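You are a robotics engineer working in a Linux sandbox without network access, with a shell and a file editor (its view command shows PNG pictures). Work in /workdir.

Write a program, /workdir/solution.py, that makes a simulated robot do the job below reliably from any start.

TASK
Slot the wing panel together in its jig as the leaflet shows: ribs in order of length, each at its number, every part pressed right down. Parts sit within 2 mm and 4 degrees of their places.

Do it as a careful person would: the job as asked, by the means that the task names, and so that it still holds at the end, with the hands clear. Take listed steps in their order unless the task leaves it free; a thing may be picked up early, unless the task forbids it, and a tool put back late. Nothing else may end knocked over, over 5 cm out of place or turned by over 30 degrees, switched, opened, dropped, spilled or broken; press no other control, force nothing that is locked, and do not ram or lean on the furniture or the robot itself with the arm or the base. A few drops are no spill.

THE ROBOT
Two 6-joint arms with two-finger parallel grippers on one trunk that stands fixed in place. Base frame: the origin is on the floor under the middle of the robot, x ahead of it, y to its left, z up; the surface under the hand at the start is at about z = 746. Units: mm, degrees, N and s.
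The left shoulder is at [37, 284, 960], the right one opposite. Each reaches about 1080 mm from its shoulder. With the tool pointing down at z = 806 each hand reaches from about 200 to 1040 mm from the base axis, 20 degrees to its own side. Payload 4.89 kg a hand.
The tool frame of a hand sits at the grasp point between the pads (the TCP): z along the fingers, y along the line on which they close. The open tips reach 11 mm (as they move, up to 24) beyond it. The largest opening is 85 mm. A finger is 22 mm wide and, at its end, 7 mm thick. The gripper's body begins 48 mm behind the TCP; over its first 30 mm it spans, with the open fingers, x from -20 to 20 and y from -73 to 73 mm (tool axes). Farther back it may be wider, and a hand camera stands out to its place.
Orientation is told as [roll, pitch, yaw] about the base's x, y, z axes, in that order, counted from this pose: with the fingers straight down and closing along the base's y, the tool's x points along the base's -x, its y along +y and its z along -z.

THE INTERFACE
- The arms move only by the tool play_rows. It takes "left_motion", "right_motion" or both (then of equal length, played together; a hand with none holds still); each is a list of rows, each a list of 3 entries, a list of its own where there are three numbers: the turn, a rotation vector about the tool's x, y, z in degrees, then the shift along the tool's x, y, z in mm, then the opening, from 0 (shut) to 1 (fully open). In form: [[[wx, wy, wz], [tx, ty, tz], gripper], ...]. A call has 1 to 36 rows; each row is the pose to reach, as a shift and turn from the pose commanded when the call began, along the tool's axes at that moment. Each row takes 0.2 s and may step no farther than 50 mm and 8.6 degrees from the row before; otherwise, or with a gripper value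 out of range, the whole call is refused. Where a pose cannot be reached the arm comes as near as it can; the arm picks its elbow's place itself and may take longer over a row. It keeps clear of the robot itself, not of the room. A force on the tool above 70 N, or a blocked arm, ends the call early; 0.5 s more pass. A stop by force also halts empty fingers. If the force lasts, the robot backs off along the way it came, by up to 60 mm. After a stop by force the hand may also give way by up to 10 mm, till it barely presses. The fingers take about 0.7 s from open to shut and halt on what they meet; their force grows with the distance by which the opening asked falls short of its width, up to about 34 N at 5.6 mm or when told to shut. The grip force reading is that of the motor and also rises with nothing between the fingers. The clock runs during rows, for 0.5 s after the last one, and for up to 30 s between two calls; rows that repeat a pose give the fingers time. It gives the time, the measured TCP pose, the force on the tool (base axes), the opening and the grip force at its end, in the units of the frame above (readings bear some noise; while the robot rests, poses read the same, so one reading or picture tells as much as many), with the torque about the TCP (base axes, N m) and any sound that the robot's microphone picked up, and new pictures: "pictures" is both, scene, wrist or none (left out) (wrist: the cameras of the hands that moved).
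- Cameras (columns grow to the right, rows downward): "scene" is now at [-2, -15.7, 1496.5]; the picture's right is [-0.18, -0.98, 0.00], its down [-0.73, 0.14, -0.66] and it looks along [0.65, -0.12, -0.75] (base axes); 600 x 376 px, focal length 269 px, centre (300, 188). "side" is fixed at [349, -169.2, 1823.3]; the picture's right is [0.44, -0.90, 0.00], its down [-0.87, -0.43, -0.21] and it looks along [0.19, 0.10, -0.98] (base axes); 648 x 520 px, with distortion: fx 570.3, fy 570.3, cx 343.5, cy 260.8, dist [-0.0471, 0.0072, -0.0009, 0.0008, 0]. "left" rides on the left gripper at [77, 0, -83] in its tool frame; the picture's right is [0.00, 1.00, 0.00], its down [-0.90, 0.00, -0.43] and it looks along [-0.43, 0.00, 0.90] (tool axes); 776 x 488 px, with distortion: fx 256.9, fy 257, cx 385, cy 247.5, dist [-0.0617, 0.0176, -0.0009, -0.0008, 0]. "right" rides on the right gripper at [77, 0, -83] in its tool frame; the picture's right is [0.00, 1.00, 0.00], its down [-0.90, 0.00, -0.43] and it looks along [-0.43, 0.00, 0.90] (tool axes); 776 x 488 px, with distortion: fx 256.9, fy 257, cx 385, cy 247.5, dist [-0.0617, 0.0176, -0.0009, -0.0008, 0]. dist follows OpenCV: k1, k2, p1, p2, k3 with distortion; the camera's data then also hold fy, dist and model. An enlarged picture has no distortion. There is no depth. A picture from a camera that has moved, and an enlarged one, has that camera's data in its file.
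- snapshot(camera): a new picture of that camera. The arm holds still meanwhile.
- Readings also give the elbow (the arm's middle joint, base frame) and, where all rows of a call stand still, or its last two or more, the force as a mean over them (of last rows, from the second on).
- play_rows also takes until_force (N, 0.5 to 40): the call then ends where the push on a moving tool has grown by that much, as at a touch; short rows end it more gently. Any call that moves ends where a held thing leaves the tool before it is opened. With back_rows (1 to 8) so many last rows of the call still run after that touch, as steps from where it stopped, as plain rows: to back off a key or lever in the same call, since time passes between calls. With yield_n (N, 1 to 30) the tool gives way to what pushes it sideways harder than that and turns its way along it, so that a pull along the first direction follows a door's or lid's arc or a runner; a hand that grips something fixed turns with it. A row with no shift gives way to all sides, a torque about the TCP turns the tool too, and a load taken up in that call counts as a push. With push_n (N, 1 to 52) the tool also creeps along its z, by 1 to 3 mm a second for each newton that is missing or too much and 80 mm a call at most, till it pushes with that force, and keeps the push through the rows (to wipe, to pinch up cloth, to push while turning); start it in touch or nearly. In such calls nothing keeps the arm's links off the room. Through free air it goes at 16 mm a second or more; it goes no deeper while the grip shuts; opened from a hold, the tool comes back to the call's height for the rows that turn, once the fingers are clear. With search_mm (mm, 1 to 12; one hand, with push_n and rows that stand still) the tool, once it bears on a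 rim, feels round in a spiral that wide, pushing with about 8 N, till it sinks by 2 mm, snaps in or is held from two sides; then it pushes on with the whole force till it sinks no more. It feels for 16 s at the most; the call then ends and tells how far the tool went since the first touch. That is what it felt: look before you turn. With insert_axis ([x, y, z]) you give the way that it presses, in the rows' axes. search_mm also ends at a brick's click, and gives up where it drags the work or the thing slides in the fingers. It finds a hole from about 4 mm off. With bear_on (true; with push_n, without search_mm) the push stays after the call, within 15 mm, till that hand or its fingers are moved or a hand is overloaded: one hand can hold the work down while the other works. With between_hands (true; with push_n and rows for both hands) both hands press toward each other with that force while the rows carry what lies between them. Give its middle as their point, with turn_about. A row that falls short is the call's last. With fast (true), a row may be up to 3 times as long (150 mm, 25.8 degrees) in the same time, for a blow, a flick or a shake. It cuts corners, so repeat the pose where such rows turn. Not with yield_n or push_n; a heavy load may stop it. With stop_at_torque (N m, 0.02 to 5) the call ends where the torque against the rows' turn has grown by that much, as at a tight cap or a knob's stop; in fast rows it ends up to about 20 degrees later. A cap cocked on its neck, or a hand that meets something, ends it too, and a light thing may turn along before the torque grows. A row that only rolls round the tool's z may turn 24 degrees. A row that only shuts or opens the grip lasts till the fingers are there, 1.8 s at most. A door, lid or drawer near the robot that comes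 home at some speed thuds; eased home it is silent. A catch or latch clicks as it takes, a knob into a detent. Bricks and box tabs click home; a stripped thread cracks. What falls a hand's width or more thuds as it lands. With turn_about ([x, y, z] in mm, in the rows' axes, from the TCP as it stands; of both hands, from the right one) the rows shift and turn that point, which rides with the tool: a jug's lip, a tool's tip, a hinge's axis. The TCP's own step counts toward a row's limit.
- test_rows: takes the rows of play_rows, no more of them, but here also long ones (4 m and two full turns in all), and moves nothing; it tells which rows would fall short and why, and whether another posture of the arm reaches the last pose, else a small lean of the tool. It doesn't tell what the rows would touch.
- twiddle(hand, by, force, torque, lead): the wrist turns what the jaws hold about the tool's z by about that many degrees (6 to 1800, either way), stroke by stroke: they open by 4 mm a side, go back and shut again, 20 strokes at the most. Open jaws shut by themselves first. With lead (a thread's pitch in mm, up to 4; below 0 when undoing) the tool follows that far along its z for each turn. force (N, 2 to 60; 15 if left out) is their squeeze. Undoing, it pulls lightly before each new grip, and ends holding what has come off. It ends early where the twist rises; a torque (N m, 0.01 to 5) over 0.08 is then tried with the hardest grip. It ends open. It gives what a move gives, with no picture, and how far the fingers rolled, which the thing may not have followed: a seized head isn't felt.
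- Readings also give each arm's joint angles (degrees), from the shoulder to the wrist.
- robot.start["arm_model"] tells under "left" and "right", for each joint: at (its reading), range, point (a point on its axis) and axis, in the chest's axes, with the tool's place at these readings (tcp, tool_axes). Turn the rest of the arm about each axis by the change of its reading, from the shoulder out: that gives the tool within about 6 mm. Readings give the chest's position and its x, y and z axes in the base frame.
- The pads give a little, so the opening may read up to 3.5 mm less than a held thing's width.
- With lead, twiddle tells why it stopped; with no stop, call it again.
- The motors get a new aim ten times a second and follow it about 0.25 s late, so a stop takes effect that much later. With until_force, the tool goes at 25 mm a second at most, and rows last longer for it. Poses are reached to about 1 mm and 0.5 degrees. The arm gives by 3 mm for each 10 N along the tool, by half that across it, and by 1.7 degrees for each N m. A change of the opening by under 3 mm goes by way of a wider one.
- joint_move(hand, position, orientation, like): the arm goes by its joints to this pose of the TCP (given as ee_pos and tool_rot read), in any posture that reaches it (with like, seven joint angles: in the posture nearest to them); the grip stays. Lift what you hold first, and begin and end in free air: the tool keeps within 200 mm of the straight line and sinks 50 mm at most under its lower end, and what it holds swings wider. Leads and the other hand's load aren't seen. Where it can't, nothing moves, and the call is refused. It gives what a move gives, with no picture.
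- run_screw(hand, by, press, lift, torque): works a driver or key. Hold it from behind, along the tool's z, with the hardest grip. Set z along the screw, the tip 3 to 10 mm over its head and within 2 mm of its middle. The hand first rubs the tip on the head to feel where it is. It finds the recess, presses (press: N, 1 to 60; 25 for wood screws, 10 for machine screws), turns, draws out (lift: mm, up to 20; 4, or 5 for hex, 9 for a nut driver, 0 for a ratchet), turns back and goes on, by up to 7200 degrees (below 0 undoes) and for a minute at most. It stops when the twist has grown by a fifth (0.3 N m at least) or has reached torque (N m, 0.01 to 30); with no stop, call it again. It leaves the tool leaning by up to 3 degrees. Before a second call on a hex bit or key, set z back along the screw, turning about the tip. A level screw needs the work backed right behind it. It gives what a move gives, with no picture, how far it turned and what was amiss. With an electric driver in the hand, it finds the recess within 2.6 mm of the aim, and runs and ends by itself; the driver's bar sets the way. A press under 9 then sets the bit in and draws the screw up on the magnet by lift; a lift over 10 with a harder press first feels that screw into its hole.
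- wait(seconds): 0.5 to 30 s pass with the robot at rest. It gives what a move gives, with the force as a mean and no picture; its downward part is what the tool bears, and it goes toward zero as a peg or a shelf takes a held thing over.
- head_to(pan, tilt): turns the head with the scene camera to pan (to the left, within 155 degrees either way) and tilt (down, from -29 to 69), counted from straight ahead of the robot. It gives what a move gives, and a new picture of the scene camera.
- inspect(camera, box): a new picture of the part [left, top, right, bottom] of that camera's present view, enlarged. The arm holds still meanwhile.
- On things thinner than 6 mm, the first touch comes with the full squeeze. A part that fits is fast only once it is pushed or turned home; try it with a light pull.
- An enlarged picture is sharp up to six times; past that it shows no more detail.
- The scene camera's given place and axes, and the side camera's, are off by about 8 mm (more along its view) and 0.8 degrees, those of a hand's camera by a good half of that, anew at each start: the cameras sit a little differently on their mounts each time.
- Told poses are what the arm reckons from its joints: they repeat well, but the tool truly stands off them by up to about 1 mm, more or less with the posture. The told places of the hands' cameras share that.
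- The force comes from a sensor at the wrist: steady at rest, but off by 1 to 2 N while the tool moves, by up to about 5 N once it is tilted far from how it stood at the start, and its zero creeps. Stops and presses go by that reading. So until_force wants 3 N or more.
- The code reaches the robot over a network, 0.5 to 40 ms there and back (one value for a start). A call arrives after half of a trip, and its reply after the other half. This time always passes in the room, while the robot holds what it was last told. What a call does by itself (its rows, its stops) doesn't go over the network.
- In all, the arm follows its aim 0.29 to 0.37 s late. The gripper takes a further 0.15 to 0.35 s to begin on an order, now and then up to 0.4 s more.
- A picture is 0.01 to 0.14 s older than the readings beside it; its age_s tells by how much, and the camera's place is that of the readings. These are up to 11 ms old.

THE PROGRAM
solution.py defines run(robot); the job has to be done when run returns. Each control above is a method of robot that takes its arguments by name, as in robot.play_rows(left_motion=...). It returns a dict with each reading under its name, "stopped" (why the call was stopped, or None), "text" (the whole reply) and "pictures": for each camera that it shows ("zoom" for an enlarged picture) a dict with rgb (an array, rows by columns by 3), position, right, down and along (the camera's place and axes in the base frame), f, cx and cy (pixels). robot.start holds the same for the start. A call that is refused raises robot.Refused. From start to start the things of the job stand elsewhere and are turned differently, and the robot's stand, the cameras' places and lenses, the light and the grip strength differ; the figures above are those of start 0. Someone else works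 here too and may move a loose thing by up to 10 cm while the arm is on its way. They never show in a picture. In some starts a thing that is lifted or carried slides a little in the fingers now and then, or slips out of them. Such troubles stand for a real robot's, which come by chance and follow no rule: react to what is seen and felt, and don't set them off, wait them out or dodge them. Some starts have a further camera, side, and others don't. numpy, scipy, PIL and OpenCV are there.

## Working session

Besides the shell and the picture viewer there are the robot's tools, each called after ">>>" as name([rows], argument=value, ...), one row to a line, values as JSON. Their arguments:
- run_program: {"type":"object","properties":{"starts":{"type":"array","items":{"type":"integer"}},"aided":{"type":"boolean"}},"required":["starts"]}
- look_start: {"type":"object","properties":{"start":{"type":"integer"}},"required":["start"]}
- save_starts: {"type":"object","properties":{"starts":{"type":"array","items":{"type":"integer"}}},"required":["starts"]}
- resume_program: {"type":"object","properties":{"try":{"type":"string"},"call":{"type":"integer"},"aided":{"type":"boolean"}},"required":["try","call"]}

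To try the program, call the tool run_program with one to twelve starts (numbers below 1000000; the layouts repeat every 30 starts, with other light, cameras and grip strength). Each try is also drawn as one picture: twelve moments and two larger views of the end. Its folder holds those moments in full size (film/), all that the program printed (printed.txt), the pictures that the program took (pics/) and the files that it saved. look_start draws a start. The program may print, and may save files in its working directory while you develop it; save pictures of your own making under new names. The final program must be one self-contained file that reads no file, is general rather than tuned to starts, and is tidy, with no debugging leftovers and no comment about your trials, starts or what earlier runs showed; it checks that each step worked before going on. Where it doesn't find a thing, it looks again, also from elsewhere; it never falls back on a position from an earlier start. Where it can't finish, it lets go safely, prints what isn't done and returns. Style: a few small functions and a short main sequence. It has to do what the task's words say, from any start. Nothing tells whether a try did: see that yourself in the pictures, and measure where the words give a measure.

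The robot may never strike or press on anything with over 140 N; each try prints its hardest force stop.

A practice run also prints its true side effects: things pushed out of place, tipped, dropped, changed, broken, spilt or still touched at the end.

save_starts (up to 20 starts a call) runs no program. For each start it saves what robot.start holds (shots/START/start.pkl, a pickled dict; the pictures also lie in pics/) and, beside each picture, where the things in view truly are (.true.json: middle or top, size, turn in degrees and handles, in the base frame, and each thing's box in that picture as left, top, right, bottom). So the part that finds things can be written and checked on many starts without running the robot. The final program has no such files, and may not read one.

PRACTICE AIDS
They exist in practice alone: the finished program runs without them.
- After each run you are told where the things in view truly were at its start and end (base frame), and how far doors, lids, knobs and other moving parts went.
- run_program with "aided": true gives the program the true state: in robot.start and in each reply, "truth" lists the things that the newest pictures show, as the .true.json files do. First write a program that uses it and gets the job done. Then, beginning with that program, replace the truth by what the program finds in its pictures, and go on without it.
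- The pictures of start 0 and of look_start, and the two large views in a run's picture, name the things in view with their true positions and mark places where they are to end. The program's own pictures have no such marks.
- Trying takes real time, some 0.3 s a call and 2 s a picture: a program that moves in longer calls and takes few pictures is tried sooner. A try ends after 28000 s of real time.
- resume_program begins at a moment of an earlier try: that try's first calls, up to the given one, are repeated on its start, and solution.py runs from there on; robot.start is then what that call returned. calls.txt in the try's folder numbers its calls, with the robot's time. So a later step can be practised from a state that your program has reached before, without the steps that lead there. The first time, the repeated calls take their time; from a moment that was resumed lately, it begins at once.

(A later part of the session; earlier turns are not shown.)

View /workdir/runs/046_start319/film.png

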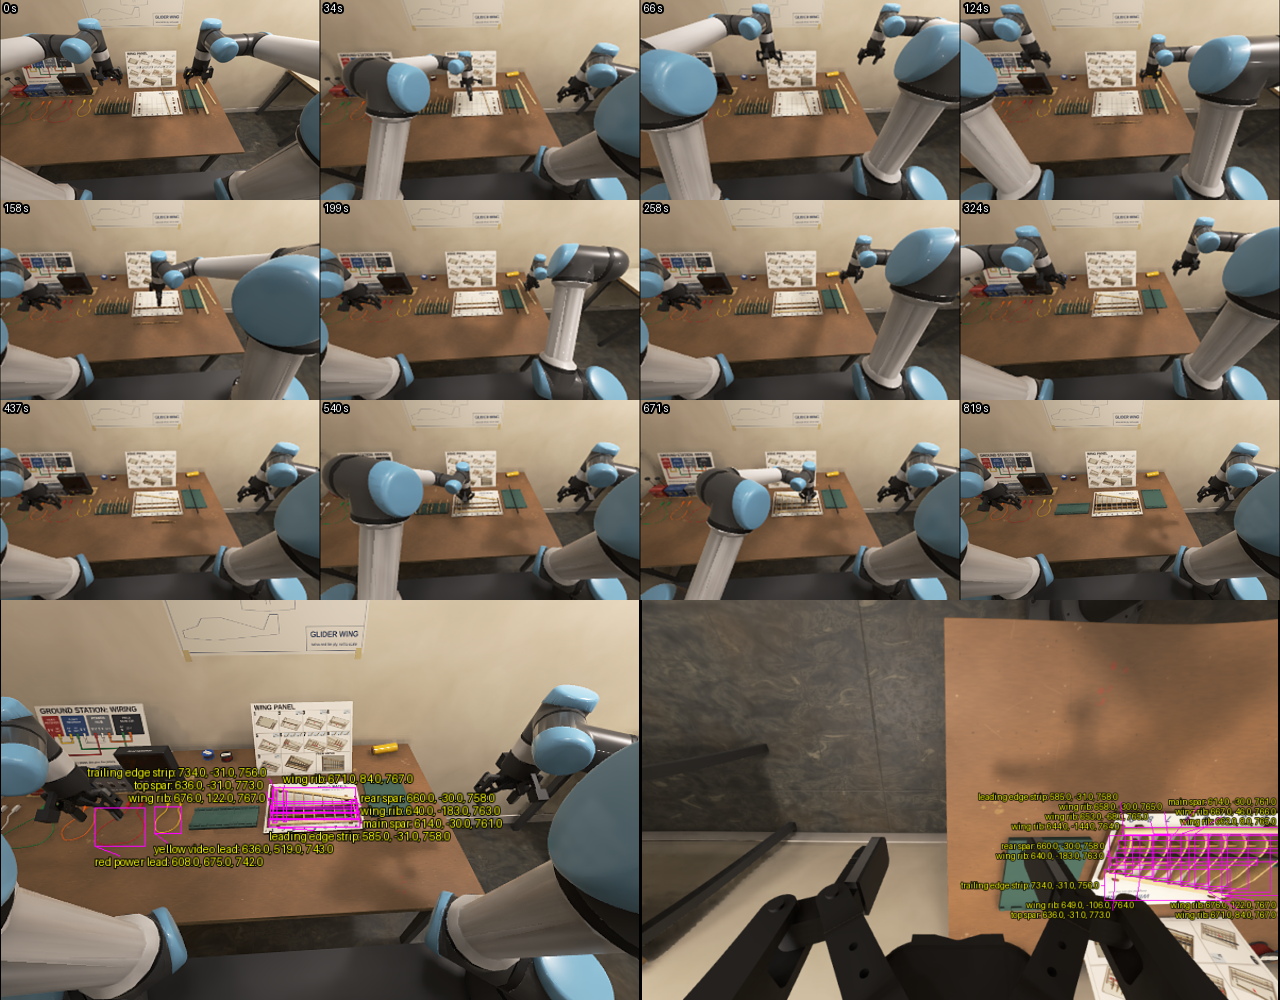

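View /workdir/runs/046_start300/film.png

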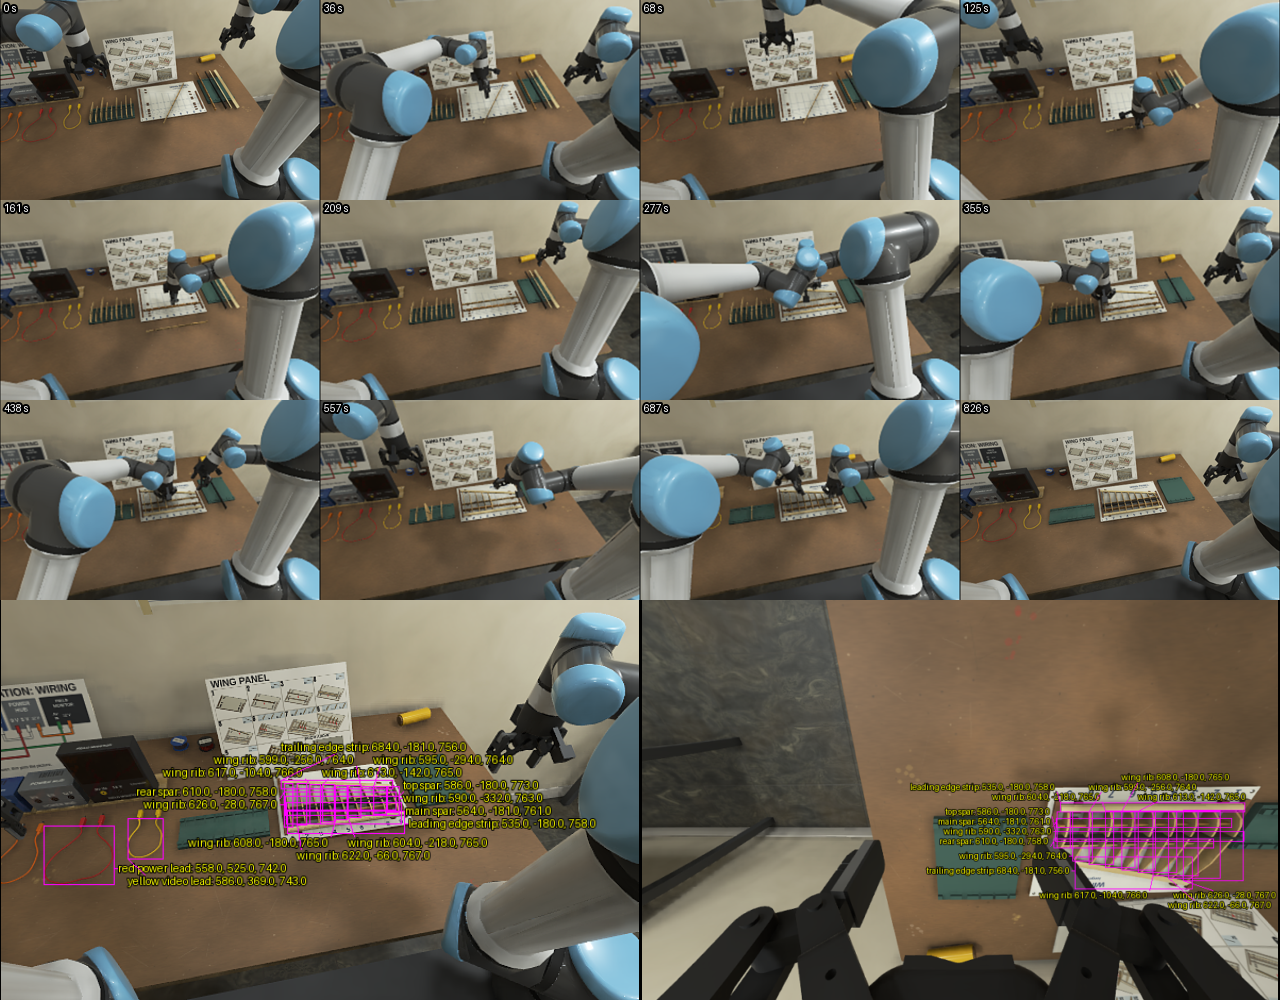

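```bash
cd /workdir && cat > dev/chk46.py <<'E'
import numpy as np
# ribs in reported order, then main, rear, top, LE, TE
order=[4,8,1,6,9,3,7,2,5]
R={300:((540,-180),"613,-142,765 595,-294,764 626,-28,767 604,-218,765 590,-332,763 617,-104,766 599,-256,764 622,-66,767 608,-180,765 564,-181,761 610,-180,758 586,-180,773 535,-180,758 684,-181,756"),
301:((540,-30),"612,8,765 594,-144,764 626,122,767 603,-68,765 589,-181,763 617,46,766 598,-106,764 621,84,767 608,-30,765 564,-30,761 610,-30,758 585,-30,773 535,-30,758 684,-30,756"),
302:((590,20),"663,57,765 645,-94,764 676,171,767 654,-18,765 640,-132,763 667,95,766 649,-57,764 671,133,767 658,20,765 614,20,761 660,20,758 636,20,773 585,20,758 734,20,756"),
303:((540,-80),"612,-43,765 595,-194,764 625,71,767 604,-119,765 590,-232,763 617,-5,766 599,-157,764 621,33,767 608,-81,765 564,-81,761 610,-81,758 586,-81,773 535,-81,758 684,-80,756"),
304:((640,-80),"713,-42,765 694,-194,764 726,72,767 703,-118,765 690,-232,763 717,-4,766 699,-156,764 722,34,767 708,-80,765 664,-80,761 710,-80,758 686,-80,773 635,-81,758 784,-81,756"),
306:((540,20),"613,57,765 595,-94,764 626,171,767 604,-19,765 590,-132,763 617,95,766 599,-56,764 622,133,767 608,19,765 564,19,761 610,20,758 587,20,773 535,20,758 684,19,756"),
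309:((590,-80),"662,-42,765 644,-194,764 676,72,767 653,-118,765 639,-232,763 667,-4,766 648,-156,764 672,34,767 658,-80,765 614,-80,761 660,-80,758 636,-80,773 585,-81,758 734,-80,756"),
312:((640,-30),"712,8,765 695,-144,764 726,122,767 703,-68,765 690,-182,763 717,46,766 699,-106,764 721,84,767 708,-30,765 664,-30,761 710,-30,758 686,-30,773 635,-30,758 784,-31,756"),
313:((590,-180),"663,-142,765 644,-293,764 676,-28,767 653,-218,765 639,-331,763 667,-104,766 649,-256,764 672,-66,767 658,-180,765 614,-180,761 660,-180,758 636,-180,773 585,-180,758 734,-180,756"),
314:((640,-180),"713,-142,765 695,-294,764 726,-28,767 704,-218,765 690,-332,763 717,-104,766 699,-256,764 722,-66,767 708,-180,765 664,-180,761 710,-180,758 687,-179,773 635,-180,758 784,-180,756"),
319:((590,-30),"662,8,765 644,-144,764 676,122,767 653,-68,765 640,-183,763 667,46,766 649,-106,764 671,84,767 658,-30,765 614,-30,761 660,-30,758 636,-31,773 585,-31,758 734,-31,756"),
321:((590,-130),"663,-92,765 645,-244,764 676,22,767 654,-168,765 640,-282,763 667,-54,766 649,-206,764 671,-16,767 658,-130,765 614,-130,761 660,-130,758 636,-130,773 585,-130,758 734,-131,756")}
for s,((ox,oy),t) in R.items():
    got=np.array([[float(v) for v in p.split(',')] for p in t.split()])
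    want=[(ox+.6+(180-9*k)/2,oy+152-38*(k-1),752+(31-k)/2) for k in order]
    want+=[(ox+24,oy,761),(ox+70,oy,758.5),(ox+46,oy,773),(ox-5,oy,758),(ox+144.2,oy,756.2)]
    e=got-np.array(want)
    print(s,'worst 3D miss %.1f'%np.linalg.norm(e,axis=1).max(),'highest %.1f'%e[:,2].max())
E
python dev/chk46.py; head -5 runs/046_start301/calls.txt | cut -c1-250; ls runs/046_start301/pics | wc -l; grep -n -i 'left the tool\|thud\|sound' runs/046_start*/calls.txt | cut -c1-220 | head -20
```

```text
300 worst 3D miss 1.0 highest 0.5
301 worst 3D miss 1.5 highest 0.5
302 worst 3D miss 1.3 highest 0.5
303 worst 3D miss 1.5 highest 0.5
304 worst 3D miss 1.0 highest 0.5
306 worst 3D miss 1.2 highest 0.5
309 worst 3D miss 1.1 highest 0.5
312 worst 3D miss 1.0 highest 0.5
313 worst 3D miss 1.5 highest 0.5
314 worst 3D miss 1.4 highest 0.5
319 worst 3D miss 1.0 highest 0.5
321 worst 3D miss 1.0 highest 0.5
1 2.2 s play_rows
2 2.3 s inspect
3 4.0 s play_rows
4 4.0 s inspect
5 8.3 s play_rows
234
```

```bash
cd /workdir && for s in 301 306; do echo == $s; grep -n 'inspect' runs/046_start$s/calls.txt | grep '130, 0, 646' | cut -c1-110 | awk 'NR%7==1'; done
```

```text
== 301
== 306
```

```bash
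cd /workdir && for s in 301 306; do echo == $s; python - <<E
import glob,json,re,os
fs=sorted(glob.glob('runs/046_start$s/pics/*.png'))
from PIL import Image
print(len(fs)); print([ (os.path.basename(f)) for f in fs][-70:])
E
awk '{printf "%s:%s:%s ", $1,$2,substr($4,1,1)}' runs/046_start$s/calls.txt | cut -c2900-; echo; done
```

```text
== 301
117
['163_zoom.png', '167_zoom.png', '169_zoom.png', '176_zoom.png', '177_zoom.png', '187_zoom.png', '190_zoom.png', '192_zoom.png', '199_zoom.png', '200_zoom.png', '208_zoom.png', '211_zoom.png', '213_zoom.png', '220_zoom.png', '221_zoom.png', '230_zoom.png', '234_zoom.png', '236_zoom.png', '242_zoom.png', '243_zoom.png', '253_zoom.png', '256_zoom.png', '258_zoom.png', '265_zoom.png', '266_zoom.png', '276_zoom.png', '279_zoom.png', '281_zoom.png', '288_zoom.png', '289_zoom.png', '296_zoom.png', '299_zoom.png', '301_zoom.png', '308_zoom.png', '309_zoom.png', '318_zoom.png', '321_zoom.png', '323_zoom.png', '330_zoom.png', '331_zoom.png', '340_zoom.png', '342_zoom.png', '345_zoom.png', '347_zoom.png', '349_zoom.png', '351_zoom.png', '353_zoom.png', '355_zoom.png', '358_zoom.png', '361_zoom.png', '363_zoom.png', '366_zoom.png', '368_zoom.png', '374_zoom.png', '375_zoom.png', '383_zoom.png', '386_zoom.png', '388_zoom.png', '394_zoom.png', '395_zoom.png', '404_zoom.png', '407_zoom.png', '409_zoom.png', '411_zoom.png', '413_zoom.png', '415_zoom.png', '417_zoom.png', '419_zoom.png', '422_zoom.png', '424_zoom.png']
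55:521.6:p 256:524.0:p 257:525.5:p 258:527.4:p 259:528.7:p 260:528.7:i 261:532.9:p 262:535.8:p 263:535.8:i 264:538.0:p 265:538.0:i 266:540.0:p 267:541.4:p 268:542.9:p 269:546.2:p 270:550.3:p 271:550.3:i 272:550.3:i 273:551.7:p 274:552.7:p 275:553.8:p 276:555.7:p 277:563.2:p 278:564.7:p 279:566.8:p 280:568.1:p 281:568.1:i 282:572.3:p 283:576.2:p 284:576.2:i 285:578.4:p 286:578.4:i 287:580.1:p 288:581.6:p 289:583.1:p 290:587.4:p 291:591.4:p 292:591.4:i 293:591.5:i 294:592.8:p 295:593.9:p 296:595.7:p 297:607.4:p 298:608.9:p 299:610.8:p 300:612.1:p 301:612.1:i 302:614.9:p 303:614.9:i 304:618.6:p 305:622.9:p 306:622.9:i 307:625.1:p 308:625.1:i 309:627.5:p 310:627.5:i 311:630.7:p 312:630.8:i 313:633.0:p 314:633.0:i 315:635.3:p 316:635.3:i 317:639.0:p 318:642.3:p 319:642.3:i 320:644.9:p 321:644.9:i 322:652.2:p 323:652.2:i 324:656.4:p 325:659.3:p 326:659.3:i 327:660.9:p 328:660.9:i 329:662.6:p 330:664.1:p 331:665.6:p 332:669.6:p 333:673.7:p 334:673.7:i 335:673.7:i 336:675.1:p 337:677.0:p 338:682.7:p 339:684.1:p 340:686.0:p 341:687.3:p 342:687.3:i 343:692.4:p 344:696.6:p 345:696.6:i 346:698.6:p 347:698.6:i 348:700.3:p 349:701.8:p 350:703.2:p 351:707.3:p 352:712.0:p 353:712.0:i 354:712.0:i 355:713.4:p 356:714.5:p 357:715.6:p 358:717.9:p 359:719.3:p 360:721.2:p 361:722.5:p 362:722.5:i 363:726.3:p 364:730.0:p 365:730.0:i 366:732.3:p 367:732.3:i 368:734.6:p 369:734.6:i 370:736.9:p 371:736.9:i 372:740.5:p 373:740.6:i 374:742.9:p 375:742.9:i 376:745.1:p 377:745.1:i 378:749.0:p 379:752.6:p 380:752.6:i 381:755.2:p 382:755.2:i 383:762.1:p 

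== 306
112
['139_zoom.png', '143_zoom.png', '145_zoom.png', '152_zoom.png', '153_zoom.png', '163_zoom.png', '166_zoom.png', '168_zoom.png', '175_zoom.png', '176_zoom.png', '184_zoom.png', '187_zoom.png', '189_zoom.png', '196_zoom.png', '197_zoom.png', '207_zoom.png', '210_zoom.png', '212_zoom.png', '219_zoom.png', '220_zoom.png', '230_zoom.png', '233_zoom.png', '235_zoom.png', '241_zoom.png', '242_zoom.png', '251_zoom.png', '254_zoom.png', '256_zoom.png', '263_zoom.png', '264_zoom.png', '271_zoom.png', '275_zoom.png', '277_zoom.png', '283_zoom.png', '284_zoom.png', '294_zoom.png', '296_zoom.png', '299_zoom.png', '301_zoom.png', '303_zoom.png', '305_zoom.png', '307_zoom.png', '310_zoom.png', '313_zoom.png', '315_zoom.png', '318_zoom.png', '322_zoom.png', '324_zoom.png', '330_zoom.png', '331_zoom.png', '339_zoom.png', '342_zoom.png', '344_zoom.png', '350_zoom.png', '351_zoom.png', '360_zoom.png', '363_zoom.png', '365_zoom.png', '371_zoom.png', '372_zoom.png', '382_zoom.png', '385_zoom.png', '387_zoom.png', '389_zoom.png', '391_zoom.png', '393_zoom.png', '395_zoom.png', '397_zoom.png', '400_zoom.png', '403_zoom.png']
55:495.9:p 256:503.2:p 257:504.6:p 258:506.3:p 259:507.5:p 260:507.5:i 261:510.1:p 262:510.1:i 263:513.6:p 264:517.9:p 265:517.9:i 266:520.1:p 267:520.2:i 268:522.4:p 269:522.5:i 270:525.5:p 271:525.5:i 272:527.8:p 273:527.8:i 274:530.1:p 275:530.1:i 276:533.9:p 277:537.6:p 278:537.6:i 279:540.2:p 280:540.2:i 281:547.5:p 282:551.6:p 283:551.6:i 284:555.8:p 285:558.2:p 286:558.3:i 287:560.4:p 288:560.4:i 289:562.1:p 290:563.8:p 291:565.2:p 292:569.5:p 293:573.5:p 294:573.5:i 295:573.6:i 296:574.9:p 297:576.7:p 298:583.6:p 299:585.1:p 300:586.9:p 301:588.2:p 302:588.2:i 303:592.4:p 304:596.0:p 305:596.1:i 306:597.6:p 307:597.6:i 308:599.3:p 309:600.7:p 310:602.2:p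 311:606.2:p 312:610.3:p 313:610.3:i 314:610.3:i 315:611.6:p 316:612.7:p 317:613.7:p 318:616.2:p 319:617.6:p 320:619.5:p 321:620.7:p 322:620.7:i 323:625.5:p 324:629.8:p 325:629.8:i 326:631.7:p 327:631.7:i 328:633.4:p 329:635.1:p 330:636.5:p 331:640.6:p 332:645.0:p 333:645.0:i 334:645.1:i 335:646.4:p 336:647.4:p 337:648.5:p 338:650.0:p 339:668.2:p 340:669.7:p 341:671.8:p 342:673.0:p 343:673.0:i 344:676.6:p 345:680.2:p 346:680.3:i 347:682.5:p 348:682.6:i 349:684.8:p 350:684.8:i 351:687.1:p 352:687.1:i 353:690.6:p 354:690.6:i 355:692.9:p 356:692.9:i 357:695.2:p 358:695.2:i 359:699.1:p 360:702.4:p 361:702.4:i 362:705.0:p 363:705.1:i 364:712.2:p 
```

```bash
cd /workdir && python - <<'E'
from PIL import Image
fs=['runs/046_start301/pics/340_zoom.png','runs/046_start301/pics/361_zoom.png','runs/046_start306/pics/294_zoom.png','runs/046_start306/pics/315_zoom.png','runs/046_start301/pics/407_zoom.png','runs/046_start306/pics/385_zoom.png']
M=Image.new('RGB',(1400,1320))
for i,f in enumerate(fs):
    im=Image.open(f).convert('RGB'); im.thumbnail((700,440)); M.paste(im,((i%2)*700,(i//2)*440))
M.save('dev/m46.png')
E
```

```text
(no output)
```

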